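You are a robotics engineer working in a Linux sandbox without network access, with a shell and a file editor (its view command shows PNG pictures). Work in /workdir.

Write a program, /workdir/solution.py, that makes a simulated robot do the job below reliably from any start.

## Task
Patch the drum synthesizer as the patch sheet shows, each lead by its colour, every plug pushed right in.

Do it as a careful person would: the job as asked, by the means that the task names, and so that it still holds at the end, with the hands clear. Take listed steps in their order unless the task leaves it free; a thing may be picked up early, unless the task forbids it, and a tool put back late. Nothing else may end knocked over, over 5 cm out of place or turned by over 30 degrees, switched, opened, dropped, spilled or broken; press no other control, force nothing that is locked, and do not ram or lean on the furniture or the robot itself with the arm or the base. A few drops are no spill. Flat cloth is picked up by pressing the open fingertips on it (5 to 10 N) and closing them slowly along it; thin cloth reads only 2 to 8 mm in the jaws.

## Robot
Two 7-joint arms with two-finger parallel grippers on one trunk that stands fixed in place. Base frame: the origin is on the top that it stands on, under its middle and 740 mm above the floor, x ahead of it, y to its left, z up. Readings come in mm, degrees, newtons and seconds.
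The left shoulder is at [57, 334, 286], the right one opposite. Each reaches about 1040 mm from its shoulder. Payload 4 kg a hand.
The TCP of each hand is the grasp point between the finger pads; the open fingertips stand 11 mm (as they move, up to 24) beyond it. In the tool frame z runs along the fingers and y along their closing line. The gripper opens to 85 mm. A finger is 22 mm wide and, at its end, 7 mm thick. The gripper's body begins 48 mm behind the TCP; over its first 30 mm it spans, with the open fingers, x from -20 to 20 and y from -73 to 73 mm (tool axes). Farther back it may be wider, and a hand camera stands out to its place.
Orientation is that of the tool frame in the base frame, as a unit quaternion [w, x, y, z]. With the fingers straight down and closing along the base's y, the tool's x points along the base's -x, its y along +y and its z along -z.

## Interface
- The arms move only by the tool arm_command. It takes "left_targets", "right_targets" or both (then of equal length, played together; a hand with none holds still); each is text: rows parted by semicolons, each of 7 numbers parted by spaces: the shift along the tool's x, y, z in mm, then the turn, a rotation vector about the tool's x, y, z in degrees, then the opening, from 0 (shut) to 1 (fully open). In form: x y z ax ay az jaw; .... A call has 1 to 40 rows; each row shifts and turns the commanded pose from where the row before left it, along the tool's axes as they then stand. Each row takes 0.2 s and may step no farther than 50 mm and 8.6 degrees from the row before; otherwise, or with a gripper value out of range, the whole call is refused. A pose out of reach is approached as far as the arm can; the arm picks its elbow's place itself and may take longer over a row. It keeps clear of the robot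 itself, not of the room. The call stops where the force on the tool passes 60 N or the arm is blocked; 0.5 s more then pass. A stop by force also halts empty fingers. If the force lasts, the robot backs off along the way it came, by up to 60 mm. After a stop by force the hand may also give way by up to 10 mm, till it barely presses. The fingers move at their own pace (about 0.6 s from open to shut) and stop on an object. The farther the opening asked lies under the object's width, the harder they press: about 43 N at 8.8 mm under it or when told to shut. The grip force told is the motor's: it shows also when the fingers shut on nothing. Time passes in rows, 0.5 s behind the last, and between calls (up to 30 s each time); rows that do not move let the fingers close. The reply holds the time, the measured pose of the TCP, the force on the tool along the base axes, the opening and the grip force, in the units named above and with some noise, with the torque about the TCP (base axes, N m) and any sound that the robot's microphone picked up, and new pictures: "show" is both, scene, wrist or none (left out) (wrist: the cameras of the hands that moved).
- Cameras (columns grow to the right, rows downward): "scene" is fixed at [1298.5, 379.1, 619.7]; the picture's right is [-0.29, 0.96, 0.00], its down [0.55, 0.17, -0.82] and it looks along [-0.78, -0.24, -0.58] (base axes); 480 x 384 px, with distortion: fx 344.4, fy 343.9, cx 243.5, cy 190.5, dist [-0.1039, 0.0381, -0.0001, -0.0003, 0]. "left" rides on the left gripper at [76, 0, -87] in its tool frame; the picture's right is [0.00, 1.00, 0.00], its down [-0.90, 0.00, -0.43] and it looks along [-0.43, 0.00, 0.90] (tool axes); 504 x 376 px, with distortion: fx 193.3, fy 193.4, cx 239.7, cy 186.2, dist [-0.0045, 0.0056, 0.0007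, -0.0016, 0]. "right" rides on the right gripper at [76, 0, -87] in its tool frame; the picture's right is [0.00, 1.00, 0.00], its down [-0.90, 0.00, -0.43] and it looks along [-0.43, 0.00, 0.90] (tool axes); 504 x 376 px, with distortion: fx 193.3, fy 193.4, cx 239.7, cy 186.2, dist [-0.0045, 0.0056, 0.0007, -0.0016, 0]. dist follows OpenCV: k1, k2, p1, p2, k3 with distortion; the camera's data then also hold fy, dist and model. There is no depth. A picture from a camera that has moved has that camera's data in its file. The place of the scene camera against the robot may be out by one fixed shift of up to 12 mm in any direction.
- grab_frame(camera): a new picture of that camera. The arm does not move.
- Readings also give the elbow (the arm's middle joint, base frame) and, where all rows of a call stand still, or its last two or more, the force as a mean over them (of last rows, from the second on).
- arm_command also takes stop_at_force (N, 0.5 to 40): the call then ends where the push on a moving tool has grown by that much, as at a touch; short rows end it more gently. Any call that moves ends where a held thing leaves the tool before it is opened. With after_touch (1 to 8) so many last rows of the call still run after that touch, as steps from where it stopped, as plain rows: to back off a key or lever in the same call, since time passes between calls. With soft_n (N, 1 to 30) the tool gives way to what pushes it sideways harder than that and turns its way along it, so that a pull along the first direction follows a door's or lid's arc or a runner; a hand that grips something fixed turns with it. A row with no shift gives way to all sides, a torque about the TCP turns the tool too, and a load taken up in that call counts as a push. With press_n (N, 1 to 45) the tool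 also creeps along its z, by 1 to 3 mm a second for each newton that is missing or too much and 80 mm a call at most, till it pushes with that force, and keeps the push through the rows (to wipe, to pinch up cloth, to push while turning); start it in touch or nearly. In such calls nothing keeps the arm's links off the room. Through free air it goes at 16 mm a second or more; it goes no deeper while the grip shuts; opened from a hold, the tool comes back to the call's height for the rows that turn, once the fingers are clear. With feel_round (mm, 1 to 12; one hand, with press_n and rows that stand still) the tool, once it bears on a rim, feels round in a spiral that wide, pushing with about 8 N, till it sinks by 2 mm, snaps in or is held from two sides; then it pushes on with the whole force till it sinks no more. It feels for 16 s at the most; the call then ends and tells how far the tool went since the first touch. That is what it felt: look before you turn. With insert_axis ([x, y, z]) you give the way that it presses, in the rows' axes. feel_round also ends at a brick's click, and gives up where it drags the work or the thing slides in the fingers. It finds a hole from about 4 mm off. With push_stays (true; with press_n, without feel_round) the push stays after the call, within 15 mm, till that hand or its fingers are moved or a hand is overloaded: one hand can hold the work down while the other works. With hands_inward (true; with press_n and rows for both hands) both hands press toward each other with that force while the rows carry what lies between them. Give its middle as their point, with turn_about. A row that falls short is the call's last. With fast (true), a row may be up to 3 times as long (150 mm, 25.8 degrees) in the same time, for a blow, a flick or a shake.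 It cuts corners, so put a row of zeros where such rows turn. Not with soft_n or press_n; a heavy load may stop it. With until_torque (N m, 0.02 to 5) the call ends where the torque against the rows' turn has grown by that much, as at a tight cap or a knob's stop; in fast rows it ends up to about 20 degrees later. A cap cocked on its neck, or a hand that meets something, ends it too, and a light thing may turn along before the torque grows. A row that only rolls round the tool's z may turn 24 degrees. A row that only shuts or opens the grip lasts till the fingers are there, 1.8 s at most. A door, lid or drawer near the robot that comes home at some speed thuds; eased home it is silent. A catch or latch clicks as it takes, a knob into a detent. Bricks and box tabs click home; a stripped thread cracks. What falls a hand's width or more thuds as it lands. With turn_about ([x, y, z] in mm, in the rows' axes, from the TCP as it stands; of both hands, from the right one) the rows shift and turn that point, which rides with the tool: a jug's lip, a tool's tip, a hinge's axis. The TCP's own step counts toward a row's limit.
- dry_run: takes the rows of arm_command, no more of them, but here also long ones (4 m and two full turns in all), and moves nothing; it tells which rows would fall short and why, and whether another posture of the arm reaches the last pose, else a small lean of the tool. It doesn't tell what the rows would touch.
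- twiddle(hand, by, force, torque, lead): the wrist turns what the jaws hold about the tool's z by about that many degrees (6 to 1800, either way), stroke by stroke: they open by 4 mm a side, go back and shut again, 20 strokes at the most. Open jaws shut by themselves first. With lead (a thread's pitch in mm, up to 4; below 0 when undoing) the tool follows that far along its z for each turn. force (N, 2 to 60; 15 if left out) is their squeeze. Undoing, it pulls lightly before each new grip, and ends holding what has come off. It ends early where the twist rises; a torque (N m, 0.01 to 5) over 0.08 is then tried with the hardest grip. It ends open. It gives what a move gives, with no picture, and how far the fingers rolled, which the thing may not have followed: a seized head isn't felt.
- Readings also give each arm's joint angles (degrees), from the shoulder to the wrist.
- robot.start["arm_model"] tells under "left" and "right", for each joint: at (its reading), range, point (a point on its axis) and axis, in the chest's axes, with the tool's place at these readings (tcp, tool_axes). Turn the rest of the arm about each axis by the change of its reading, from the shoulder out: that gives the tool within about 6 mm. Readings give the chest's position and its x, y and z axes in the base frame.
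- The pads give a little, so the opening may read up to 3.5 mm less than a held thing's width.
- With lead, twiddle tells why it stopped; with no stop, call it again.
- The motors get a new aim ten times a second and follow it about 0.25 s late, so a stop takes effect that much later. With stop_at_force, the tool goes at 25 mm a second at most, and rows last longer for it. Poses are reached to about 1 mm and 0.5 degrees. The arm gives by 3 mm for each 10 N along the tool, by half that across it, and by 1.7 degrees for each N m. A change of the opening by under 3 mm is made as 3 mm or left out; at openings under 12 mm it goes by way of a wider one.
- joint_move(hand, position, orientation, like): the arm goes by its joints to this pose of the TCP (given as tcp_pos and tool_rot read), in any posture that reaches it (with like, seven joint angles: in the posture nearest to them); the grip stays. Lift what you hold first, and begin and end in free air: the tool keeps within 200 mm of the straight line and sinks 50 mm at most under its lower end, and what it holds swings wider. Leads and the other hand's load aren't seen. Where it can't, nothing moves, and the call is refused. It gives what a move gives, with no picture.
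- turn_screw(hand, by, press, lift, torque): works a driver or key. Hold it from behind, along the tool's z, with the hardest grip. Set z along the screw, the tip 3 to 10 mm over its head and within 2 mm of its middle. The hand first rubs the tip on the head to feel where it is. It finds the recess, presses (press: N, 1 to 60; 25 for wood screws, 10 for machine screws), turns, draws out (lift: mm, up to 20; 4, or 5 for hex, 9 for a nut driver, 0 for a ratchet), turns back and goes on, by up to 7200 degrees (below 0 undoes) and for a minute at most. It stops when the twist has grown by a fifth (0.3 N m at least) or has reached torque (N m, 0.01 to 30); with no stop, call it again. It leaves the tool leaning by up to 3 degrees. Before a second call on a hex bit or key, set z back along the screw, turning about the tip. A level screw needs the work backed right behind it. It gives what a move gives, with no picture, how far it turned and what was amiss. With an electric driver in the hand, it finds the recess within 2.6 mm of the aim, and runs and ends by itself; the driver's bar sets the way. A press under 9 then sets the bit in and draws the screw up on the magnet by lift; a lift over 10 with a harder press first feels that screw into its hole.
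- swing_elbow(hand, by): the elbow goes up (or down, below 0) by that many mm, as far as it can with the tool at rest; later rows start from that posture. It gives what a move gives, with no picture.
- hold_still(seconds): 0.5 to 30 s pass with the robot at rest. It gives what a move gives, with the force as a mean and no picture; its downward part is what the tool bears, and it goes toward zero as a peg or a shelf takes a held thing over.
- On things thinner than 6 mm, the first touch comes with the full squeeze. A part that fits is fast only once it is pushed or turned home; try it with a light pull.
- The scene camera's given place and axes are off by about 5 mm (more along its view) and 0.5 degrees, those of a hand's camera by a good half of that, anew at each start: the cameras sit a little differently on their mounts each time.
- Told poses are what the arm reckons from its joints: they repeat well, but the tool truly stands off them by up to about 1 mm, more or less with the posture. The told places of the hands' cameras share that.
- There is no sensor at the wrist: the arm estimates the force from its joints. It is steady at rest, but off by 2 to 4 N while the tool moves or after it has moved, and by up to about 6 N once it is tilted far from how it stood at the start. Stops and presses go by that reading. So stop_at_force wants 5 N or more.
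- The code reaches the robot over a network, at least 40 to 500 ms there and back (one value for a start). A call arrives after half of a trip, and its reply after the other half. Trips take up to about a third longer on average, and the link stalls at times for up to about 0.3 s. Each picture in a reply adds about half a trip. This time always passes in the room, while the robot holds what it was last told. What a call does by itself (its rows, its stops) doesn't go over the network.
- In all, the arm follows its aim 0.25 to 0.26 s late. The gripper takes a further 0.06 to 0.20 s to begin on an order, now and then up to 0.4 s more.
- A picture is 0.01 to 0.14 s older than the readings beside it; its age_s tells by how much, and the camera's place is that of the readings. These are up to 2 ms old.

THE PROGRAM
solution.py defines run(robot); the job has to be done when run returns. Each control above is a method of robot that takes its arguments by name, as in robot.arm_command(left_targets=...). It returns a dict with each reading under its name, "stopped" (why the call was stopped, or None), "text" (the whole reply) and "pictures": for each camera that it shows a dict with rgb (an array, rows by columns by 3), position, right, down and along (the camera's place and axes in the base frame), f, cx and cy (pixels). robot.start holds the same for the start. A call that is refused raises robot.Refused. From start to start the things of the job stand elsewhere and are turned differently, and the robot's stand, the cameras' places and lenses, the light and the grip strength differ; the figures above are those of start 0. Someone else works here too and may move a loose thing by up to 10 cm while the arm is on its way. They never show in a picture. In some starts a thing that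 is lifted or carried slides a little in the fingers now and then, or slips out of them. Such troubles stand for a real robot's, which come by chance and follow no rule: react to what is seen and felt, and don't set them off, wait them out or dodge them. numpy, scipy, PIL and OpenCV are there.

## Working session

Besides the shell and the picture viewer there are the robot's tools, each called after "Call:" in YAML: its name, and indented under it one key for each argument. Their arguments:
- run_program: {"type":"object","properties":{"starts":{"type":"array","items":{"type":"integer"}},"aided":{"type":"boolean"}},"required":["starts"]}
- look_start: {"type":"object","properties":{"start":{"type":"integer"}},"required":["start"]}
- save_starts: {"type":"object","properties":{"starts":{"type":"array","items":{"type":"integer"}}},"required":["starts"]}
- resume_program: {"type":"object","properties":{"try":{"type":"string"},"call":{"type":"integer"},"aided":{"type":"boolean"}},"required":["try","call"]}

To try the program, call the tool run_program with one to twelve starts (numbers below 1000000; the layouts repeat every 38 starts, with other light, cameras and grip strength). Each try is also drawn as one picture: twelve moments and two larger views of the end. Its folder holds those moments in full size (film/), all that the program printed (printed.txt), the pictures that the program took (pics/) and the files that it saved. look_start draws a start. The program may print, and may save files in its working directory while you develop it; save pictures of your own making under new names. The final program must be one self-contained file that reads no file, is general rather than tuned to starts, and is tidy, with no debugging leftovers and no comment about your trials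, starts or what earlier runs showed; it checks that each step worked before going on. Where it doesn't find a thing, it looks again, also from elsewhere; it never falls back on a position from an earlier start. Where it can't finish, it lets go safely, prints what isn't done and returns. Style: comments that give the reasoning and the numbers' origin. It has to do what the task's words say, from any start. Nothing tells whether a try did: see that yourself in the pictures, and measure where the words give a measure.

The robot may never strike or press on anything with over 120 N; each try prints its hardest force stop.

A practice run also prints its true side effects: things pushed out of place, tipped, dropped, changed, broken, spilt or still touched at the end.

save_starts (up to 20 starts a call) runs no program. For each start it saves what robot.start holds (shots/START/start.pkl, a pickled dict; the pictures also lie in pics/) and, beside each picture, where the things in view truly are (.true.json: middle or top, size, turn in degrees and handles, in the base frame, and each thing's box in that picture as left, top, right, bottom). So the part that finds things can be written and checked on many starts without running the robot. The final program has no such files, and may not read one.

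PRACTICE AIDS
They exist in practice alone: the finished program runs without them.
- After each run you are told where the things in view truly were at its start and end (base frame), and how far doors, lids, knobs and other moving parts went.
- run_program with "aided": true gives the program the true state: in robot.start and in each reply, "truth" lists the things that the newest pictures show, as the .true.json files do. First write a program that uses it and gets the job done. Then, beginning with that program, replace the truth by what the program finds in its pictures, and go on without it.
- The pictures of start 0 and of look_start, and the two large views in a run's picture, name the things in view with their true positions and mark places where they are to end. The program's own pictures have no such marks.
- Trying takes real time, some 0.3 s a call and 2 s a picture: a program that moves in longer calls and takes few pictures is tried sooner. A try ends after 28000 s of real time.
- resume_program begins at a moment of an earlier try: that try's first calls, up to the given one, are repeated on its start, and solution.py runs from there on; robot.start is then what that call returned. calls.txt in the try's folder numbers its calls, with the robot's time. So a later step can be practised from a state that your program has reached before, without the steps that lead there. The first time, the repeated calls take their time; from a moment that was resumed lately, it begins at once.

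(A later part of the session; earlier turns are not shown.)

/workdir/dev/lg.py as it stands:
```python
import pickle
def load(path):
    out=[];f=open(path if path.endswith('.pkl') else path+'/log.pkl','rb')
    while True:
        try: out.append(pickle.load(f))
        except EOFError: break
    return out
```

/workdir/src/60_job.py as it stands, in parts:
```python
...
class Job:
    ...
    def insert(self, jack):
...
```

```bash
cd /workdir; cat dev/calls.py; python - <<'E'
import sys;sys.path.insert(0,'/workdir/dev')
from lg import load
for run,a,b in (('024_start2',703,826),('024_start8',747,775)):
    L=load('/workdir/runs/'+run);print(run)
    for i in range(a+1,b):
        n,k,r=L[i]
        if n=='dry_run':
            if run.endswith('2') and 740<i<799: continue
            print(i,'dry',[l[:170] for l in r['text'].splitlines() if 'short' in l][:1])
        elif n=='grab_frame': print(i,'grab',[round(x) for x in r['pictures']['left']['position']])
E
```

```text
import sys;sys.path.insert(0,'/workdir/dev')
from lg import load
import numpy as np
np.set_printoptions(precision=0,suppress=True)
L=load('/workdir/runs/'+sys.argv[1])
for i in range(int(sys.argv[2]),min(len(L),int(sys.argv[3])+1)):
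    n,k,r=L[i]
    if n=='dry_run':
        if 'short' in r['text']: print(i,'dry',r['text'][28:130])
        continue
    if n=='grab_frame': print(i,'pic',k['camera']);continue
    if 'refused' in r: print(i,n,r);continue
    h='right' if 'right_targets' in k or k.get('hand')=='right' else 'left'
    print(i,n[:5],h,k.get(h+'_targets','').count(';')+1,r['time'],np.array(r[h+'_tcp_pos']),'F',np.array(r[h+'_force']),r[h+'_gripper_width'],np.array(r[h+'_joint angles']) if len(sys.argv)>4 else '',(r['stopped'] or '')[:90],[l[:100] for l in r['text'].splitlines() if l.startswith('heard') or 'reach' in l or 'went' in l] or '')
024_start2
704 dry ['left hand would fall short: row 8, 9 (row 8: joint 6, 7 at its end (1 is at the shoulder); short by 29.0 mm and 11.0 degrees; another posture of the arm reaches the last ']
705 dry ['left hand would fall short: row 8, 9 (row 8: joint 7 at its end (1 is at the shoulder); short by 26.0 mm and 9.0 degrees; another posture of the arm reaches the last pose']
706 dry ['left hand would fall short: row 8, 9 (row 8: joint 7 at its end (1 is at the shoulder); short by 24.0 mm and 10.0 degrees; another posture of the arm reaches the last pos']
707 dry ['left hand would fall short: row 8, 9 (row 8: joint 7 at its end (1 is at the shoulder); short by 27.0 mm and 11.0 degrees; another posture of the arm reaches the last pos']
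708 dry ['left hand would fall short: row 8, 9 (row 8: joint 7 at its end (1 is at the shoulder); short by 24.0 mm and 10.0 degrees; another posture of the arm reaches the last pos']
709 dry ['left hand would fall short: row 8, 9 (row 8: joint 7 at its end (1 is at the shoulder); short by 29.0 mm and 12.0 degrees; another posture of the arm reaches the last pos']
710 dry ['left hand would fall short: row 8, 9 (row 8: joint 6, 7 at its end (1 is at the shoulder); short by 27.0 mm and 10.0 degrees; another posture of the arm reaches the last ']
711 dry ['left hand would fall short: row 8, 9 (row 8: joint 7 at its end (1 is at the shoulder); short by 25.0 mm and 9.0 degrees; another posture of the arm reaches the last pose']
712 dry ['left hand would fall short: row 8, 9 (row 8: joint 7 at its end (1 is at the shoulder); short by 23.0 mm and 10.0 degrees; another posture of the arm reaches the last pos']
713 dry ['left hand would fall short: row 8, 9 (row 8: joint 7 at its end (1 is at the shoulder); short by 27.0 mm and 11.0 degrees; another posture of the arm reaches the last pos']
714 dry ['left hand would fall short: row 8, 9 (row 8: joint 7 at its end (1 is at the shoulder); short by 23.0 mm and 10.0 degrees; another posture of the arm reaches the last pos']
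715 dry ['left hand would fall short: row 8, 9 (row 8: joint 7 at its end (1 is at the shoulder); short by 29.0 mm and 12.0 degrees; another posture of the arm reaches the last pos']
716 dry ['left hand would fall short: row 8, 9 (row 8: joint 7 at its end (1 is at the shoulder); short by 27.0 mm and 12.0 degrees; another posture of the arm reaches the last pos']
717 dry ['left hand would fall short: row 8, 9 (row 8: joint 7 at its end (1 is at the shoulder); short by 21.0 mm and 8.0 degrees; another posture of the arm reaches the last pose']
718 dry ['left hand would fall short: row 8, 9 (row 8: joint 7 at its end (1 is at the shoulder); short by 18.0 mm and 9.0 degrees; another posture of the arm reaches the last pose']
719 dry ['left hand would fall short: row 8, 9 (row 8: joint 7 at its end (1 is at the shoulder); short by 16.0 mm and 7.0 degrees; another posture of the arm reaches the last pose']
720 dry ['left hand would fall short: row 8, 9 (row 8: joint 7 at its end (1 is at the shoulder); short by 15.0 mm and 7.0 degrees; another posture of the arm reaches the last pose']
721 dry ['left hand would fall short: row 8, 9 (row 8: joint 7 at its end (1 is at the shoulder); short by 16.0 mm and 7.0 degrees; another posture of the arm reaches the last pose']
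722 dry ['left hand would fall short: row 8, 9 (row 8: joint 7 at its end (1 is at the shoulder); short by 27.0 mm and 14.0 degrees; another posture of the arm reaches the last pos']
723 dry ['left hand would fall short: row 8, 9 (row 8: joint 7 at its end (1 is at the shoulder); short by 17.0 mm and 8.0 degrees; another posture of the arm reaches the last pose']
724 dry ['left hand would fall short: row 8, 9 (row 8: joint 7 at its end (1 is at the shoulder); short by 15.0 mm and 8.0 degrees; another posture of the arm reaches the last pose']
725 dry ['left hand would fall short: row 8, 9 (row 8: joint 7 at its end (1 is at the shoulder); short by 11.0 mm and 5.0 degrees; another posture of the arm reaches the last pose']
726 dry ['left hand would fall short: row 8, 9 (row 8: joint 7 at its end (1 is at the shoulder); short by 10.0 mm and 4.0 degrees; another posture of the arm reaches the last pose']
727 dry ['left hand would fall short: row 8, 9 (row 8: joint 7 at its end (1 is at the shoulder); short by 6.0 mm and 3.0 degrees; another posture of the arm reaches the last pose)']
728 dry []
732 grab [570, 150, 280]
733 dry ['left hand would fall short: row 2, 3, 4 (row 2: joint 6, 7 at its end (1 is at the shoulder); short by 8.0 mm and 2.0 degrees; no clear posture reaches the last pose from']
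734 dry ['left hand would fall short: row 3, 4 (row 3: joint 7 at its end (1 is at the shoulder); short by 85.0 mm and 16.0 degrees; no clear posture reaches the last pose from her']
735 dry []
739 grab [596, 268, 290]
740 dry ['left hand would fall short: row 2, 3, 4, 5, 6 (row 2: joint 7 at its end (1 is at the shoulder); short by 20.0 mm and 14.0 degrees; no clear posture reaches the last pose']
791 grab [773, 215, 242]
800 dry []
803 grab [667, 191, 281]
804 dry []
807 grab [570, 151, 280]
808 dry []
811 grab [659, 69, 280]
812 dry []
817 grab [777, 253, 281]
818 dry []
821 grab [702, 364, 280]
822 dry []
825 grab [782, 568, 228]
024_start8
748 dry ['left hand would fall short: row 7, 8 (row 7: joint 6, 7 at its end (1 is at the shoulder); short by 38.0 mm and 14.0 degrees; another posture of the arm reaches the last ']
749 dry ['left hand would fall short: row 7, 8 (row 7: joint 7 at its end (1 is at the shoulder); short by 35.0 mm and 12.0 degrees; another posture of the arm reaches the last pos']
750 dry ['left hand would fall short: row 7, 8 (row 7: joint 7 at its end (1 is at the shoulder); short by 32.0 mm and 12.0 degrees; another posture of the arm reaches the last pos']
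751 dry ['left hand would fall short: row 7, 8 (row 7: joint 7 at its end (1 is at the shoulder); short by 34.0 mm and 12.0 degrees; another posture of the arm reaches the last pos']
752 dry ['left hand would fall short: row 8, 9 (row 8: joint 7 at its end (1 is at the shoulder); short by 31.0 mm and 12.0 degrees; another posture of the arm reaches the last pos']
753 dry ['left hand would fall short: row 8, 9 (row 8: joint 7 at its end (1 is at the shoulder); short by 36.0 mm and 13.0 degrees; another posture of the arm reaches the last pos']
754 dry ['left hand would fall short: row 7, 8 (row 7: joint 6, 7 at its end (1 is at the shoulder); short by 36.0 mm and 13.0 degrees; another posture of the arm reaches the last ']
755 dry ['left hand would fall short: row 7, 8 (row 7: joint 7 at its end (1 is at the shoulder); short by 34.0 mm and 12.0 degrees; another posture of the arm reaches the last pos']
756 dry ['left hand would fall short: row 7, 8 (row 7: joint 7 at its end (1 is at the shoulder); short by 31.0 mm and 12.0 degrees; another posture of the arm reaches the last pos']
757 dry ['left hand would fall short: row 7, 8 (row 7: joint 7 at its end (1 is at the shoulder); short by 36.0 mm and 12.0 degrees; another posture of the arm reaches the last pos']
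758 dry ['left hand would fall short: row 8, 9 (row 8: joint 7 at its end (1 is at the shoulder); short by 31.0 mm and 12.0 degrees; another posture of the arm reaches the last pos']
759 dry ['left hand would fall short: row 8, 9 (row 8: joint 7 at its end (1 is at the shoulder); short by 37.0 mm and 13.0 degrees; another posture of the arm reaches the last pos']
760 dry ['left hand would fall short: row 7, 8 (row 7: joint 7 at its end (1 is at the shoulder); short by 34.0 mm and 15.0 degrees; another posture of the arm reaches the last pos']
761 dry ['left hand would fall short: row 7, 8 (row 7: joint 7 at its end (1 is at the shoulder); short by 27.0 mm and 11.0 degrees; another posture of the arm reaches the last pos']
762 dry ['left hand would fall short: row 7, 8 (row 7: joint 7 at its end (1 is at the shoulder); short by 25.0 mm and 11.0 degrees; another posture of the arm reaches the last pos']
763 dry ['left hand would fall short: row 7, 8 (row 7: joint 7 at its end (1 is at the shoulder); short by 24.0 mm and 9.0 degrees; another posture of the arm reaches the last pose']
764 dry ['left hand would fall short: row 8, 9 (row 8: joint 7 at its end (1 is at the shoulder); short by 21.0 mm and 9.0 degrees; another posture of the arm reaches the last pose']
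765 dry ['left hand would fall short: row 8, 9 (row 8: joint 7 at its end (1 is at the shoulder); short by 23.0 mm and 9.0 degrees; another posture of the arm reaches the last pose']
766 dry ['left hand would fall short: row 7, 8 (row 7: joint 7 at its end (1 is at the shoulder); short by 33.0 mm and 16.0 degrees; another posture of the arm reaches the last pos']
767 dry ['left hand would fall short: row 7, 8 (row 7: joint 7 at its end (1 is at the shoulder); short by 25.0 mm and 11.0 degrees; another posture of the arm reaches the last pos']
768 dry ['left hand would fall short: row 7, 8 (row 7: joint 7 at its end (1 is at the shoulder); short by 21.0 mm and 10.0 degrees; another posture of the arm reaches the last pos']
769 dry ['left hand would fall short: row 7, 8 (row 7: joint 7 at its end (1 is at the shoulder); short by 16.0 mm and 7.0 degrees; another posture of the arm reaches the last pose']
770 dry ['left hand would fall short: row 8, 9 (row 8: joint 7 at its end (1 is at the shoulder); short by 14.0 mm and 7.0 degrees; another posture of the arm reaches the last pose']
771 dry ['left hand would fall short: row 8, 9 (row 8: joint 7 at its end (1 is at the shoulder); short by 12.0 mm and 5.0 degrees; another posture of the arm reaches the last pose']
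772 dry []
```

```bash
cd /workdir; wc -l src/*.py; cat b.sh; cat src/10_core.py src/20_arm.py
```

```text
  226 src/10_core.py
  164 src/20_arm.py
  237 src/30_panel.py
  306 src/40_leads.py
  128 src/50_room.py
  769 src/60_job.py
 1830 total
#!/bin/bash
# b.sh extra-files...: builds solution.py
cd /workdir; cat src/*.py "$@" > solution.py; python -m py_compile solution.py
"""Patches the drum synthesizer as its patch sheet shows.

The arm nearer to the synthesizer finds the panel, reads the sheet and then takes
one plug after another from where it lies. Over the jack the hand's camera measures
how the plug sits in the fingers. The pin is felt into the jack and let go, and the
fingertips press the plug home from above, which also tells how deep it sits. A cord
that has got under a plug is combed out. The synthesizer stands loose, so wherever
a cord could catch on the hand, the hand moves by feel.
"""
import contextlib
import copy
import functools
import itertools
from collections import Counter, namedtuple

import cv2
import numpy as np
from scipy.optimize import least_squares, minimize
from scipy.spatial.transform import Rotation

UP = np.array([0.0, 0.0, 1.0])


class Trouble(Exception):
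    """A step did not work; the caller may look again and retry."""


class Snag(Trouble):
    """The hand, or the lead in it, was held back on its way."""


# ---------------------------------------------------------------------------
# Geometry. Lengths are in mm and angles in degrees, in the base frame.
# ---------------------------------------------------------------------------

def unit(v):
    return v / np.linalg.norm(v, axis=-1, keepdims=True)


def heading(yaw):
    return np.array([np.cos(np.radians(yaw)), np.sin(np.radians(yaw)), 0.0])


def yaw_of(v):
    return np.degrees(np.arctan2(v[1], v[0]))


def wrap(angle):
    return (angle + 180.0) % 360.0 - 180.0


def turn(rotvec):
    return cv2.Rodrigues(np.radians(np.asarray(rotvec, float)))[0]


def turn_between(first, second):
    """Rotation vector from one attitude to another, in the axes of the first."""
    return np.degrees(Rotation.from_matrix(first.T @ second).as_rotvec())


def box_distance(points, low, high):
    """Signed distance from a box whose edges run along the points' axes."""
    d = np.maximum(np.subtract(low, points), np.subtract(points, high))
    return np.linalg.norm(np.maximum(d, 0), axis=-1) + np.minimum(d.max(-1), 0)


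def segment_distance(points, a, b):
    t = np.clip((points - a) @ (b - a) / ((b - a) @ (b - a)), 0, 1)
    return np.linalg.norm(points - a - t[..., None] * (b - a), axis=-1)


class Pose(namedtuple('Pose', 'p yaw pitch')):
    """A tool pose with a level closing line, which is all that this job needs.

    The hand's camera is on the side that yaw points to. At pitch 0 the fingers
    point down; a positive pitch swings them toward yaw, so the camera is on top.
    """

    @property
    def R(self):
        c, s = np.cos(np.radians(self.pitch)), np.sin(np.radians(self.pitch))
        h = heading(self.yaw)
        return np.column_stack([h * c + UP * s, (h[1], -h[0], 0.0), h * s - UP * c])

    def moved(self, by):
        return self._replace(p=self.p + by)

    def at_height(self, z):
        return self.moved(UP * (z - self.p[2]))

    def apart(self, other):
        """A distance in which a degree counts as much as it moves the camera."""
        return np.linalg.norm([*(self.p - other.p), 2 * (self.yaw - other.yaw), 2 * (self.pitch - other.pitch)])

    def to_base(self, points):
        return self.p + np.asarray(points, float) @ self.R.T

    @staticmethod
    def placing(tool_point, place, yaw, pitch):
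        """The pose that brings a point of the tool to a place."""
        return Pose(place - Pose(np.zeros(3), yaw, pitch).to_base(tool_point), yaw, pitch)


def trace(poses, step=40.0, swing=8.0):
    """Poses along straight legs, without the first, no more than a step apart."""
    out = []
    for a, b in zip(poses, poses[1:]):
        angle = np.hypot(b.yaw - a.yaw, b.pitch - a.pitch)
        n = int(np.ceil(max(np.linalg.norm(b.p - a.p) / step, angle / swing, 1)))
        out += [Pose(*(x + (y - x) * k / n for x, y in zip(a, b))) for k in range(1, n + 1)]
    return out


# ---------------------------------------------------------------------------
# The hand's shape, in the tool frame, for clearances and for what it hides.
# ---------------------------------------------------------------------------

CAMERA = np.array([76.0, 0.0, -87.0])
HALF_FINGER = 11.0


def fingertip(opening):
    """How far the tips stand beyond the TCP: each swings on a link of 57.5 mm."""
    return np.sqrt(57.5 ** 2 - (opening / 2 - 5.5) ** 2) - 33.0


def hand_parts(opening):
    """The corners of convex parts, measured in pictures of one hand by the other."""
    y, z = opening / 2, fingertip(opening)
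    knuckle = np.array([62.0, -87.0]) + np.array([-5.0, 21.0]) * (85 - opening) / 71
    finger = [
        (11, [(y, z), (y + 7, z), (y + 13, z - 9), (y, z - 38), (y + 13, z - 34)]),
        (13, [(y, z - 38), (y + 11, z - 28), (y + 31, z - 47), (y + 2, z - 51)]),
        (11, [(y + 20, z - 52), (y + 31, z - 47), knuckle + (7, 0), knuckle - (10, 10)]),
        (19, [(y + 1, z - 42), (y + 13, z - 42), (21, -80), (6, -80)])]
    parts = [np.array([(sx * half, sy * a, b) for sx in (-1, 1) for a, b in outline])
             for half, outline in finger for sy in (-1, 1)]
    ring = np.array([heading(a) for a in range(0, 360, 45)])
    parts.append(np.array([(sx * a, sy * b, c) for sx in (-1, 1) for sy in (-1, 1)
                           for a, b, c in ((18, 20, -48), (20, 43, -78), (34, 32, -105))]))
    parts.append(np.vstack([ring * 40 + UP * -105, ring * 45 + UP * -200]))
    parts.append(np.vstack([ring * 45 + UP * -200, ring * 48 + UP * -340]))
    parts.append(np.array(list(itertools.product((35, 77), (-47, 47), (-166, -141)))))
    parts.append(np.array(list(itertools.product((-58, -30), (-15, 15), (-120, -81)))))
    parts.append(np.array([(a, sy * 15, b) for sy in (-1, 1)
                           for a, b in ((88, -80), (62, -92), (74, -118), (100, -106))]))
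    return parts


@functools.lru_cache(None)
def hand_points(opening):
    """Points on the parts' edges and diagonals, closer together than a plug is wide."""
    out = []
    for part in hand_parts(opening):
        for a, b in itertools.combinations(part, 2):
            out.append(np.linspace(a, b, int(np.linalg.norm(b - a) / (6 if a[2] > -150 else 30)) + 2))
    points = np.vstack(out)
    cells = np.round(points / np.clip(np.round(-points[:, 2:] / 12), 2, 14)).astype(int)
    return np.vstack([points[np.unique(cells, axis=0, return_index=True)[1]], *hand_parts(opening)])


# ---------------------------------------------------------------------------
# Pictures
# ---------------------------------------------------------------------------

class View:
    """A picture with its camera's place, which calibration may correct."""

    def __init__(self, name, picture, gains=1, mount=np.zeros(6)):
        self.name, self.lens, self.mount = name, picture, mount
        self.rgb = np.asarray(picture['rgb'], np.float32) * gains
        self.told = (np.array(picture['position'], float),
                     np.array([picture[k] for k in ('right', 'down', 'along')], float))
        self.correct(0)
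        self.seen = np.ones(self.rgb.shape[:2], np.float32)

    def correct(self, error):
        """Applies the mount's error and a further one: a shift and a turn in the camera's axes."""
        (position, axes), error = self.told, self.mount + error
        self.position, self.axes = position + error[:3] @ axes, turn(error[3:]).T @ axes

    def in_tool(self, p, R):
        """The view in the frame of the tool that carries the camera."""
        view = copy.copy(self)
        view.told = (self.told[0] - p) @ R, self.told[1] @ R
        view.correct(0)
        return view

    def project(self, points):
        c = (np.asarray(points) - self.position) @ self.axes.T
        depth = np.maximum(c[..., 2], 1e-3)
        # Far outside the picture the lens polynomial would fold back into it.
        x, y = np.clip(c[..., 0] / depth, -2, 2), np.clip(c[..., 1] / depth, -2, 2)
        k1, k2, p1, p2, k3 = self.lens['dist']
        r = x * x + y * y
        gain = 1 + r * (k1 + r * (k2 + r * k3))
        return np.stack([
            self.lens['cx'] + self.lens['f'] * (x * gain + 2 * p1 * x * y + p2 * (r + 2 * x * x)),
            self.lens['cy'] + self.lens['fy'] * (y * gain + 2 * p2 * x * y + p1 * (r + 2 * y * y))], -1)

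    def rays(self, pixels):
        lens = self.lens
        matrix = np.array([[lens['f'], 0, lens['cx']], [0, lens['fy'], lens['cy']], [0, 0, 1]])
        xy = cv2.undistortPoints(np.asarray(pixels, float).reshape(-1, 1, 2), matrix,
                                 np.asarray(lens['dist'], float))[:, 0]
        return unit(np.column_stack([xy, np.ones(len(xy))]) @ self.axes)

    def sample(self, image, points):
        """An image's values at a 2-D array of points in the room; 0 outside it."""
        uv = self.project(points).astype(np.float32)
        return cv2.remap(image, uv[..., 0], uv[..., 1], cv2.INTER_LINEAR)

    def hide(self, parts):
        """Marks the pixels behind convex parts as telling nothing."""
        for part in parts:
            a, b = np.triu_indices(len(part), 1)
            points = np.vstack([part[a] + (part[b] - part[a]) * t for t in np.linspace(0, 1, 6)])
            c = (points - self.position) @ self.axes.T
            points = points[(c[:, 2] > 8) & (np.abs(c[:, :2]).max(1) < 2 * c[:, 2])]
            if len(points) > 2:
                hull = cv2.convexHull(np.round(self.project(points) * 8).astype(np.int32))
                cv2.fillConvexPoly(self.seen, hull, 0.0, shift=3)


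def plane_grid(origin, across, down, us, vs):
    return origin + np.asarray(us)[None, :, None] * across + np.asarray(vs)[:, None, None] * down


# ---------------------------------------------------------------------------
# The arms
# ---------------------------------------------------------------------------

FULL_OPENING = 85.0
UPPER_ARM, FOREARM, TOOL_LENGTH = 421.0, 314.0, 310.0       # between the arm model's joints
STILL = np.zeros(6)
TOUCH = 7.0     # N: over the reading's error of 4, under the 10 that drag the synthesizer


class Arm:
    """One arm: its readings, its moves and its camera."""

    def __init__(self, robot, name, readings):
        self.robot, self.name, self.readings = robot, name, readings
        second_joint = robot.start['arm_model'][name]['point'][1]
        self.shoulder = readings['chest position'] + second_joint @ np.array(readings['chest axes'])
        self.opening = min(self.width, FULL_OPENING)
        self.mount = np.zeros(6)
        self.gains = np.ones(3, np.float32)
        self.heard = ''

    def reading(self, what):
        return np.array(self.readings[f'{self.name}_{what}'], float)

    @property
    def p(self):
        return self.reading('tcp_pos')

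    @property
    def R(self):
        return Rotation.from_quat(self.reading('tool_rot'), scalar_first=True).as_matrix()

    @property
    def width(self):
        return float(self.reading('gripper_width'))

    @property
    def force(self):
        return self.reading('force')

    @property
    def stopped_by_force(self):
        return 'force' in (self.readings.get('stopped') or '')

    @property
    def contorted(self):
        """Long turns of the hand can tip the shoulder over, and the elbow then hangs low."""
        return abs(wrap(self.reading('joint angles')[0] + self.outward(self.p))) > 100

    def outward(self, place):
        return yaw_of(place - self.shoulder)

    def unwound(self, pose):
        """The pose with its yaw counted within the last joint's range, whose
        middle lies where the camera is on the side away from the shoulder."""
        outward = self.outward(pose.p)
        return pose._replace(yaw=outward + wrap(pose.yaw - outward))

    @property
    def pose(self):
        R = self.R
        return self.unwound(Pose(self.p, yaw_of(R[:, 1]) + 90, np.degrees(np.arctan2(R[2, 0], -R[2, 2]))))

    def parts(self):
        return [self.p + part @ self.R.T for part in hand_parts(min(self.width, FULL_OPENING))]

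    def forearm(self, pose):
        """Points from the wrist to the elbow, with the elbow as high as it can be."""
        wrist = pose.to_base((0, 0, -TOOL_LENGTH))
        span, axis = np.linalg.norm(wrist - self.shoulder), unit(wrist - self.shoulder)
        along = min((UPPER_ARM ** 2 - FOREARM ** 2 + span ** 2) / (2 * span), UPPER_ARM)
        elbow = self.shoulder + along * axis + np.sqrt(UPPER_ARM ** 2 - along ** 2) * unit(UP - axis * axis[2])
        return np.linspace(wrist, elbow, 12)

    def lift_elbow(self):
        """The arm lets its elbow sink when the hand turns; this brings it back up."""
        lack = self.forearm(self.pose)[-1, 2] - self.reading('elbow')[2]
        if lack > 30:
            with contextlib.suppress(self.robot.Refused):
                self.readings.update(self.robot.swing_elbow(hand=self.name, by=float(lack)))
                note('  elbow', lack, self.forearm(self.pose)[-1, 2] - self.reading('elbow')[2], self.reading('joint angles'))

    def targets(self, rows):
        jaw = self.opening / FULL_OPENING
        return {f'{self.name}_targets': ';'.join(' '.join(f'{v:.3f}' for v in (*row, jaw)) for row in rows)}

    def rows_along(self, poses, step=48.0, swing=8.4):
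        """Rows from here through the poses, a little under the interface's limits."""
        p, R, rows = self.p, self.R, []
        for pose in trace([self.pose, *map(self.unwound, poses)], step, swing):
            shift, rotation = pose.p - p, turn_between(R, pose.R)
            n = int(np.linalg.norm(rotation) / (swing + 0.1)) + 1
            for _ in range(n):
                rows.append(np.r_[shift @ R, rotation] / n)
                R = R @ turn(rotation / n)
            p = pose.p
        return rows

    def reaches(self, *poses):
        """Whether the arm could follow this path from where it is."""
        rows = self.rows_along(poses, step=250.0, swing=25.0)
        return 'fall short' not in self.robot.dry_run(**self.targets(rows[:40]))['text']

    def call(self, rows, **options):
        """Sends rows; tells why the call stopped, if it did."""
        self.heard = ''
        for first in range(0, len(rows), 40):
            self.readings.update(self.robot.arm_command(**self.targets(rows[first:first + 40]), **options))
            lines = self.readings['text'].splitlines()
            self.heard += ' '.join(line for line in lines if line.startswith('heard'))
            why = self.readings['stopped'] or next((line for line in lines if 'out of reach' in line), None)
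            if why:
                return why
        return None

    def go(self, *poses, step=48.0, **options):
        """Moves through poses and comes to rest, or raises why it didn't."""
        why = self.call(self.rows_along(poses, step) + [STILL], **options)
        if why:
            raise Trouble(why)

    def feel(self, *poses, step=10.0, patience=3):
        """Moves until something holds the hand back; tells whether it got through.

        The reading's own error can stop it too, but not twice at one place.
        """
        ahead, stops = trace([self.pose, *map(self.unwound, poses)], step, 4.0), []
        while why := self.call(self.rows_along(ahead) + [STILL], stop_at_force=TOUCH):
            here = self.pose
            note('  stop', why[17:70], here.p, here.yaw, here.pitch, self.force, 'to', ahead[-1].p)
            if len(stops) == patience or any(here.apart(stop) < 18 for stop in stops):
                return False
            stops.append(here)
            ahead = ahead[np.argmin([pose.apart(here) for pose in ahead]) + 1:] or ahead[-1:]
        return True

    def set_fingers(self, opening):
        self.opening = opening
        self.call([STILL])

    def wait(self, seconds):
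        for left in range(seconds, 0, -30):
            self.readings.update(self.robot.hold_still(seconds=min(left, 30)))

    def unfold(self, pose):
        """Goes by the joints to a pose, with the elbow up and no joint near its end."""
        outward = self.outward(pose.p)
        like = [-outward, 35, 0, 75, 0, 60, wrap(outward - pose.yaw)]
        try:
            self.readings.update(self.robot.joint_move(
                hand=self.name, position=pose.p.tolist(), like=[float(angle) for angle in like],
                orientation=Rotation.from_matrix(pose.R).as_quat(scalar_first=True).tolist()))
        except self.robot.Refused:
            return False
        return np.linalg.norm(self.p - pose.p) < 10

    def picture(self):
        reply = self.robot.grab_frame(camera=self.name)
        view = View(self.name, reply['pictures'][self.name], self.gains, self.mount)
        view.hide(self.parts())
        return view
```

```bash
cd /workdir; cat src/30_panel.py src/50_room.py
```

```text
# ---------------------------------------------------------------------------
# The synthesizer and its patch sheet. Both carry the same drawing; its sizes
# were measured in calibrated pictures. On the drawing u runs to the right and
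# v to the front, from the first jack of the first module.
# ---------------------------------------------------------------------------

JACK_PITCH = np.array([56.0, 46.0])
JACKS = list(itertools.product(range(4), range(4)))     # (module, row)
KNOB_V = -47.0
PANEL_Z = 61.0                                          # a 50 mm case on an 11 mm board
BOARD_Z = 11.0
DRAWING_MIDDLE = np.array([84.0, 48.0])
MODULE_COLOURS = np.array([(238, 220, 178), (172, 190, 190), (235, 186, 146), (186, 196, 138)], np.float32)
MOUNT_ERROR = np.repeat([2.0, 0.3], 3)                  # as the interface tells them
POSTURE_ERROR = np.repeat([0.6, 0.12], 3)
SHEET_SCALE = 1.08
SHEET_LEAN = 30.0
SHEET_EDGES = ((-48.0, -114.0), (378.0, 191.0))         # an A3 page, in mm from its first jack


def drawing(u, v, frame):
    """The panel's coloured modules, jacks and knobs inside a frame of one colour."""
    module = np.clip(np.round(u / JACK_PITCH[0]), 0, 3)
    row = np.clip(np.round(v / JACK_PITCH[1]), 0, 3)
    du = u - module * JACK_PITCH[0]
    image = MODULE_COLOURS[module.astype(int)]
    image[np.hypot(du, v - row * JACK_PITCH[1]) < 5.5] = 70
    image[np.hypot(du, v - KNOB_V) < 10.5] = 50
    off = np.maximum(np.abs(u - DRAWING_MIDDLE[0]) - 112, np.abs(v - DRAWING_MIDDLE[1]) - 116)
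    image[off > 0] = 50
    image[off > 6] = frame
    return image, (off < 11).astype(np.float32)


def tints(rgb):
    """Log brightness and two log colour ratios: a cast only shifts these."""
    r, g, b = np.moveaxis(np.log(rgb + 12.0), -1, 0)
    return np.stack([(r + g + b) / 6, (r - b) * 2, (g - (r + b) / 2) * 4], -1).astype(np.float32)


def likeness(image, template, mask):
    """Normalised correlation of a masked colour template at every place."""
    n = mask.sum()
    template = (template - np.tensordot(mask, template, 2) / n) * mask[..., None]
    power = cv2.matchTemplate((image * image).sum(2), mask, cv2.TM_CCORR)
    for channel in cv2.split(image):
        power -= cv2.matchTemplate(channel, mask, cv2.TM_CCORR) ** 2 / n
    match = cv2.matchTemplate(image, template.astype(np.float32), cv2.TM_CCORR)
    return match / np.sqrt(np.maximum(power, n * 0.02) * (template ** 2).sum())


def peak(scores):
    """The highest value and its column and row, to a fraction of a cell."""
    j, i = np.unravel_index(scores.argmax(), scores.shape)
    place = np.array([i, j], float)
    for k, line in enumerate((scores[j, max(i - 1, 0):i + 2], scores[max(j - 1, 0):j + 2, i])):
        if len(line) == 3:
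            place[k] += (line[0] - line[2]) / (2 * (line[0] + line[2] - 2 * line[1]) - 1e-9)
    return scores[j, i], place


class Panel:
    """Where the synthesizer stands."""

    def __init__(self, origin, yaw):
        self.origin, self.yaw = np.array(origin, float), yaw
        self.right, self.front = heading(yaw), heading(yaw - 90)

    def place(self, u, v, z=None):
        p = self.origin + u * self.right + v * self.front
        return p if z is None else np.array([p[0], p[1], z])

    def jack(self, jack):
        return self.place(*JACK_PITCH * jack)

    def grid(self, us, vs):
        return plane_grid(self.origin, self.right, self.front, us, vs)

    def local(self, points):
        """Points as u, v and the height over the table."""
        return (points - self.origin * (1, 1, 0)) @ np.array([self.right, self.front, UP]).T

    @property
    def middle(self):
        return self.place(*DRAWING_MIDDLE)

    @staticmethod
    def around(middle, yaw):
        return Panel(middle - Panel(np.zeros(3), yaw).middle, yaw)

    def moved(self, shift, swing):
        return Panel.around(self.middle + (*shift, 0), self.yaw + swing)


def search_panel(view, middle, reach, yaws, cell):
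    """Looks for the panel in a top view of its plane; gives a score and a Panel."""
    n = int(175 / cell)
    span = np.arange(-int(reach / cell) - n, int(reach / cell) + n + 1) * cell
    grid = plane_grid(np.array([*middle[:2], PANEL_Z]), heading(0), heading(90), span, span)
    image = tints(view.sample(view.rgb, grid))
    seen = view.sample(view.seen, grid) > 0.5
    if not seen.any():
        return 0.0, None
    image[~seen] = image[seen].mean(0)
    offsets = plane_grid(np.zeros(3), heading(0), heading(90), *[np.arange(-n, n + 1) * cell] * 2)
    best = 0.0, None
    for yaw in yaws:
        right, front = heading(yaw), heading(yaw - 90)
        template, mask = drawing(offsets @ right + DRAWING_MIDDLE[0], offsets @ front + DRAWING_MIDDLE[1], 50)
        score, place = peak(likeness(image, tints(cv2.GaussianBlur(template, (0, 0), 0.8)), mask))
        if score > best[0]:
            best = score, Panel.around(grid[n, n] + (*place * cell, 0), yaw)
    return best


def spot_jacks(view, panel, reach, jacks=JACKS):
    """The pixels of the empty jacks that lie within reach of where they should."""
    cell, half = 0.5, 10.0
    span = np.arange(-half - reach, half + reach + cell / 2, cell)
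    grey = view.rgb.mean(2)
    found = {}
    for jack in jacks:
        centre = panel.jack(jack)
        grid = plane_grid(centre, panel.right, panel.front, span, span)
        n = int(round(reach / cell))
        if view.sample(view.seen, grid[n:-n, n:-n]).min() < 0.5:
            continue
        # A 7 mm hole in a grey 15 mm ring, blurred as the camera's pixels blur it.
        r = np.hypot(*np.meshgrid(span[n:-n], span[n:-n]))
        ring = np.select([r < 3.5, r < 7.5], [0.0, 0.55], 1.0).astype(np.float32)
        pixels = view.project([centre, centre + panel.right, centre + panel.front])
        blur = np.clip(0.8 / cell / np.linalg.norm(pixels[1:] - pixels[0], axis=1), 0.7, 6)
        ring = cv2.GaussianBlur(ring, (0, 0), blur[0], sigmaY=blur[1])
        score, place = peak(cv2.matchTemplate(view.sample(grey, grid), ring, cv2.TM_CCOEFF_NORMED))
        du, dv = place * cell - reach
        if score > 0.85 and max(abs(du), abs(dv)) < reach - cell:
            found[jack] = view.project(centre + du * panel.right + dv * panel.front)
    return found


def jack_misses(view, panel, jacks):
    """In units of the 0.25 pixels to which a jack is found."""
    return (view.project([panel.jack(j) for j in jacks]) - list(jacks.values())).ravel() / 0.25


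def adjust(panel, sightings, mount_error=np.zeros(6)):
    """Fits the panel's pose to the jacks seen in views, and with it the camera's
    mount, by as much as that may be off.

    Each view may be off a little by itself, since the arm stands off its told
    pose. Gives the panel, the mount's change and the rms miss in pixels.
    """
    spread = np.r_[10.0, 10.0, 2.0, mount_error, np.tile(POSTURE_ERROR, len(sightings))]

    def unpack(offsets):
        x = offsets * spread
        return panel.moved(x[:2], x[2]), x[3:9], x[9:].reshape(-1, 6)

    def misses(offsets):
        trial, mount, postures = unpack(offsets)
        for (view, _), posture in zip(sightings, postures):
            view.correct(mount + posture)
        return np.concatenate([jack_misses(view, trial, jacks) for view, jacks in sightings] + [offsets])

    best = least_squares(misses, spread * 0, loss='soft_l1').x
    return *unpack(best)[:2], 0.25 * np.sqrt(np.mean(misses(best)[:-len(spread)] ** 2))


def white_balance(views, face):
    """The gains that give the modules on the panel or the sheet their own colours.
    Glare only adds light, so the darker half of the samples is used."""
    steps = np.arange(4)
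    grid = face.grid(np.add.outer(steps * JACK_PITCH[0], (-18, 18)).ravel(), steps * JACK_PITCH[1])
    ratios = np.vstack([(view.sample(view.rgb, grid) / np.repeat(MODULE_COLOURS, 2, 0))
                        [view.sample(view.seen, grid) > 0.5] for view in views])
    if len(ratios) < 8:
        return np.ones(3, np.float32)
    level = ratios.mean(1)
    return (1 / np.median(ratios[level <= np.median(level)], 0)).astype(np.float32)


class Sheet:
    """Where the patch sheet stands: its first jack, its turn and its lean."""

    def __init__(self, origin, yaw, lean):
        self.origin, self.yaw, self.lean = np.array(origin, float), yaw, lean
        self.right = heading(yaw)
        self.down = heading(yaw - 90) * np.sin(np.radians(lean)) - UP * np.cos(np.radians(lean))
        self.normal = np.cross(self.down, self.right)

    def grid(self, us, vs):
        return plane_grid(self.origin, self.right * SHEET_SCALE, self.down * SHEET_SCALE, us, vs)

    @property
    def corners(self):
        return plane_grid(self.origin, self.right, self.down, *zip(*SHEET_EDGES)).reshape(-1, 3)

    def distance(self, points):
        """From the page, and from the stand that fills the wedge behind it."""
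        (left, top), (right, bottom) = SHEET_EDGES
        local = (points - self.origin) @ np.array([self.right, self.down, self.normal]).T
        depth = 5 + np.clip(local[..., 1] - top, 0, None) * np.tan(np.radians(self.lean))
        local[..., 2] = np.where(local[..., 2] < 0, np.minimum(local[..., 2] + depth, 0), local[..., 2])
        return box_distance(local, (left, top, -1), (right, bottom + 20, 1))


def search_sheet(view, panel):
    """Looks for the sheet, which stands on the table behind the synthesizer."""
    cell = 4.0
    us, vs = np.arange(-44, 213, cell), np.arange(-80, 177, cell)
    template, mask = drawing(*np.meshgrid(us, vs), (225, 205, 185))
    template = tints(cv2.GaussianBlur(template, (0, 0), 0.8))
    # The dots, which differ from patch to patch, are left out of the match.
    for jack in JACKS:
        mask[np.hypot(*np.meshgrid(us - jack[0] * JACK_PITCH[0], vs - jack[1] * JACK_PITCH[1])) < 13] = 0
    image = tints(view.rgb)
    best = 0.0, None
    wide, tall = np.arange(-500, 400, cell), np.arange(-120, 217, cell)
    height = SHEET_EDGES[1][1] * np.cos(np.radians(SHEET_LEAN))
    for swing, v in itertools.product(range(-24, 25, 4), range(-400, -150, 15)):
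        sheet = Sheet(panel.place(-200, v, height), panel.yaw + swing, SHEET_LEAN)
        score, place = peak(likeness(view.sample(image, sheet.grid(wide, tall)), template, mask))
        if score > best[0]:
            du, dv = place * cell + (wide[0] - us[0], tall[0] - vs[0])
            best = score, Sheet(sheet.grid([du], [dv])[0, 0], sheet.yaw, sheet.lean)
    if best[1] is None:
        return best

    def unlike(x):
        return -likeness(view.sample(image, Sheet(x[:3], *x[3:]).grid(us, vs)), template, mask)[0, 0]

    x = np.r_[best[1].origin, best[1].yaw, best[1].lean]
    fit = minimize(unlike, x, method='Nelder-Mead', options=dict(
        initial_simplex=np.vstack([x, x + np.diag([6, 6, 6, 3, 3])]), xatol=0.2, fatol=1e-4))
    return -fit.fun, Sheet(fit.x[:3], *fit.x[3:])


# ---------------------------------------------------------------------------
# What the hand has to keep clear of, and the poses that follow from it
# ---------------------------------------------------------------------------

CASE = ((-40.0, -73.0, 0.0), (208.0, 168.0, PANEL_Z))           # u, v, height
BOARD = ((-373.0, -109.0, -20.0), (225.0, 202.0, BOARD_Z))
KNOBS = ((-12.0, KNOB_V - 12, 0.0), (180.0, KNOB_V + 12, PANEL_Z + 17))
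CORD = 390.0                        # its length between the plugs
RELEASE_OPENING = 20.0              # the fingers pass a barrel, a 5 mm cord does not pass between
DEEP_BITE, FLAT_BITE = 9.0, 6.3     # how far the fingers reach past a plug's axis; the ground allows the second


class Room:
    """The synthesizer, the sheet, and the plugs as they were last seen."""

    def __init__(self, panel):
        self.panel = panel
        self.board = panel          # the board stays, should the synthesizer shift on it
        self.sheet = None
        self.seated = {}            # jack: the colour of the plug that stands in it
        self.lying = {}             # colour: plugs

    def standing(self, jack):
        return Plug(self.panel.jack(jack) + UP * BARREL / 2, -UP)

    def anchors(self, colour):
        """Where a lead's cord leaves its seated plugs."""
        return [self.standing(jack).tail for jack in self.seated if self.seated[jack] == colour]

    def block(self, box):
        return np.array([self.panel.place(*corner) for corner in itertools.product(*zip(*box))])

    def ground(self, points):
        over = [box_distance(frame.local(points) * (1, 1, 0), *box) <= 0
                for frame, box in ((self.panel, CASE), (self.board, BOARD))]
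        return np.select(over, [PANEL_Z, BOARD_Z], 0.0)

    def gap(self, points, besides=None, nudge=0.0):
        """The least distance from the points to anything but one plug, less a margin
        for how well its place is known. The fingers may all but touch the ground,
        and may push loose plugs aside by the nudge."""
        if (points[:, 2] < self.ground(points) + 0.2).any():
            return -np.inf
        local = self.panel.local(points)
        gaps = [box_distance(local, *KNOBS) - 6, np.linalg.norm(points[:, :2], axis=1) - 90]    # the trunk
        if besides is None or self.ground(besides.middle) < PANEL_Z:
            gaps.append(box_distance(local, *CASE) - 4)
        if self.sheet:
            gaps.append(self.sheet.distance(points) - 25)
        low = points[points[:, 2] < PANEL_Z + 60]
        if len(low):
            gaps += [self.standing(jack).distance(low) - 1 for jack in self.seated]
            gaps += [plug.distance(low) - 1 + nudge for plug in itertools.chain(*self.lying.values())
                     if besides is None or np.linalg.norm(plug.middle - besides.middle) > 10]
        return min(gap.min() for gap in gaps)

    def clear(self, poses, opening, besides=None, nudge=0.0):
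        return all(self.gap(pose.to_base(hand_points(round(opening))), besides, nudge) > 0 for pose in poses)

    def passes_sheet(self, forearm):
        """The forearm is about 100 mm thick."""
        return self.sheet is None or self.sheet.distance(forearm).min() > 65

    def cord_clearance(self, pose):
        """From the cords, which leave the seated plugs straight up for some 40 mm."""
        points = pose.to_base(hand_points(round(RELEASE_OPENING)))
        tails = [self.standing(jack).tail for jack in self.seated]
        return min([segment_distance(points, tail, tail + UP * 40).min() for tail in tails] + [15.0])

    def among_loops(self, pose):
        """Whether a finished lead's cord is long enough to pass round a part of the hand."""
        points = pose.to_base(np.vstack(hand_parts(RELEASE_OPENING)))
        loops = [ends for ends in map(self.anchors, set(self.seated.values())) if len(ends) == 2]
        return any(np.linalg.norm(points[:, None] - ends, axis=2).sum(1).min() < CORD for ends in loops)


# The parts that a plug can be held by: their place along it, and their thickness.
HANDLES = {'barrel': (0.0, 2 * RADIUS), 'relief': (-BARREL / 2 - 13, 2 * RELIEF_RADIUS),
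           'pin': (BARREL / 2 + 16, 2 * PIN_RADIUS)}


class Grasp(namedtuple('Grasp', 'lean skew flipped handle bite', defaults=(0, False, 'barrel', DEEP_BITE))):
    """A way to take a plug.

    The hand leans back over the cord, so that it need not lie flat when the
    plug is upright; flipped, it leans over the pin. A skew swings the hand away
    from a wall, and the closing pads then turn the plug into line with them.
    """

    @property
    def opening(self):
        return HANDLES[self.handle][1] + 10 + abs(self.skew) / 5

    def pose(self, plug):
        ahead = (-1 if self.flipped else 1) * plug.axis @ turn(UP * self.skew).T
        up = level_frame(Plug(plug.middle, ahead))[2]
        # The finger's upper corner stays 6 mm short of the barrel's front.
        back = min(2 * HALF_FINGER * np.cos(np.radians(self.lean)) - BARREL / 2 + 6, HALF_FINGER)
        corner = plug.middle + HANDLES[self.handle][0] * plug.axis - back * ahead - self.bite * up
        return Pose.placing((-HALF_FINGER, 0, fingertip(2 * RADIUS)), corner,
                            yaw_of(ahead), self.lean + np.degrees(np.arcsin(ahead[2])))

    def deepest(self, plug, ground):
        """The same grasp with as deep a bite as the ground allows, which keeps the plug from turning."""
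        deep = self._replace(bite=DEEP_BITE)
        corners = deep.pose(plug).to_base([(x, y * self.opening, fingertip(2 * RADIUS))
                                           for x in (-HALF_FINGER, HALF_FINGER) for y in (-0.8, 0.8)])
        lack = np.max(ground(corners) + RADIUS - FLAT_BITE - corners[:, 2])
        return deep._replace(bite=DEEP_BITE - max(lack, 0) / level_frame(plug)[2, 2])

    def held(self):
        """The plug in the tool frame, once the fingers have shut."""
        plug = Plug(np.zeros(3), heading(0))
        pose = self._replace(skew=0).pose(plug)
        return plug.in_tool(pose.p, pose.R)


def upright(held, tip, yaw):
    """The pose that holds a plug pin down, with its tip at a place."""
    return Pose.placing(held.tip, tip, yaw, np.degrees(np.arctan2(held.axis[2], held.axis[0])) - 90)


def winding(path, anchor):
    """How far a held lead's cord, which starts out behind the hand, ends up wound round it."""
    angles = [yaw_of(anchor - pose.p) - pose.yaw - 180 for pose in trace(path)]
    return abs(np.unwrap([wrap(angles[0]), *angles], period=360)[-1])
```

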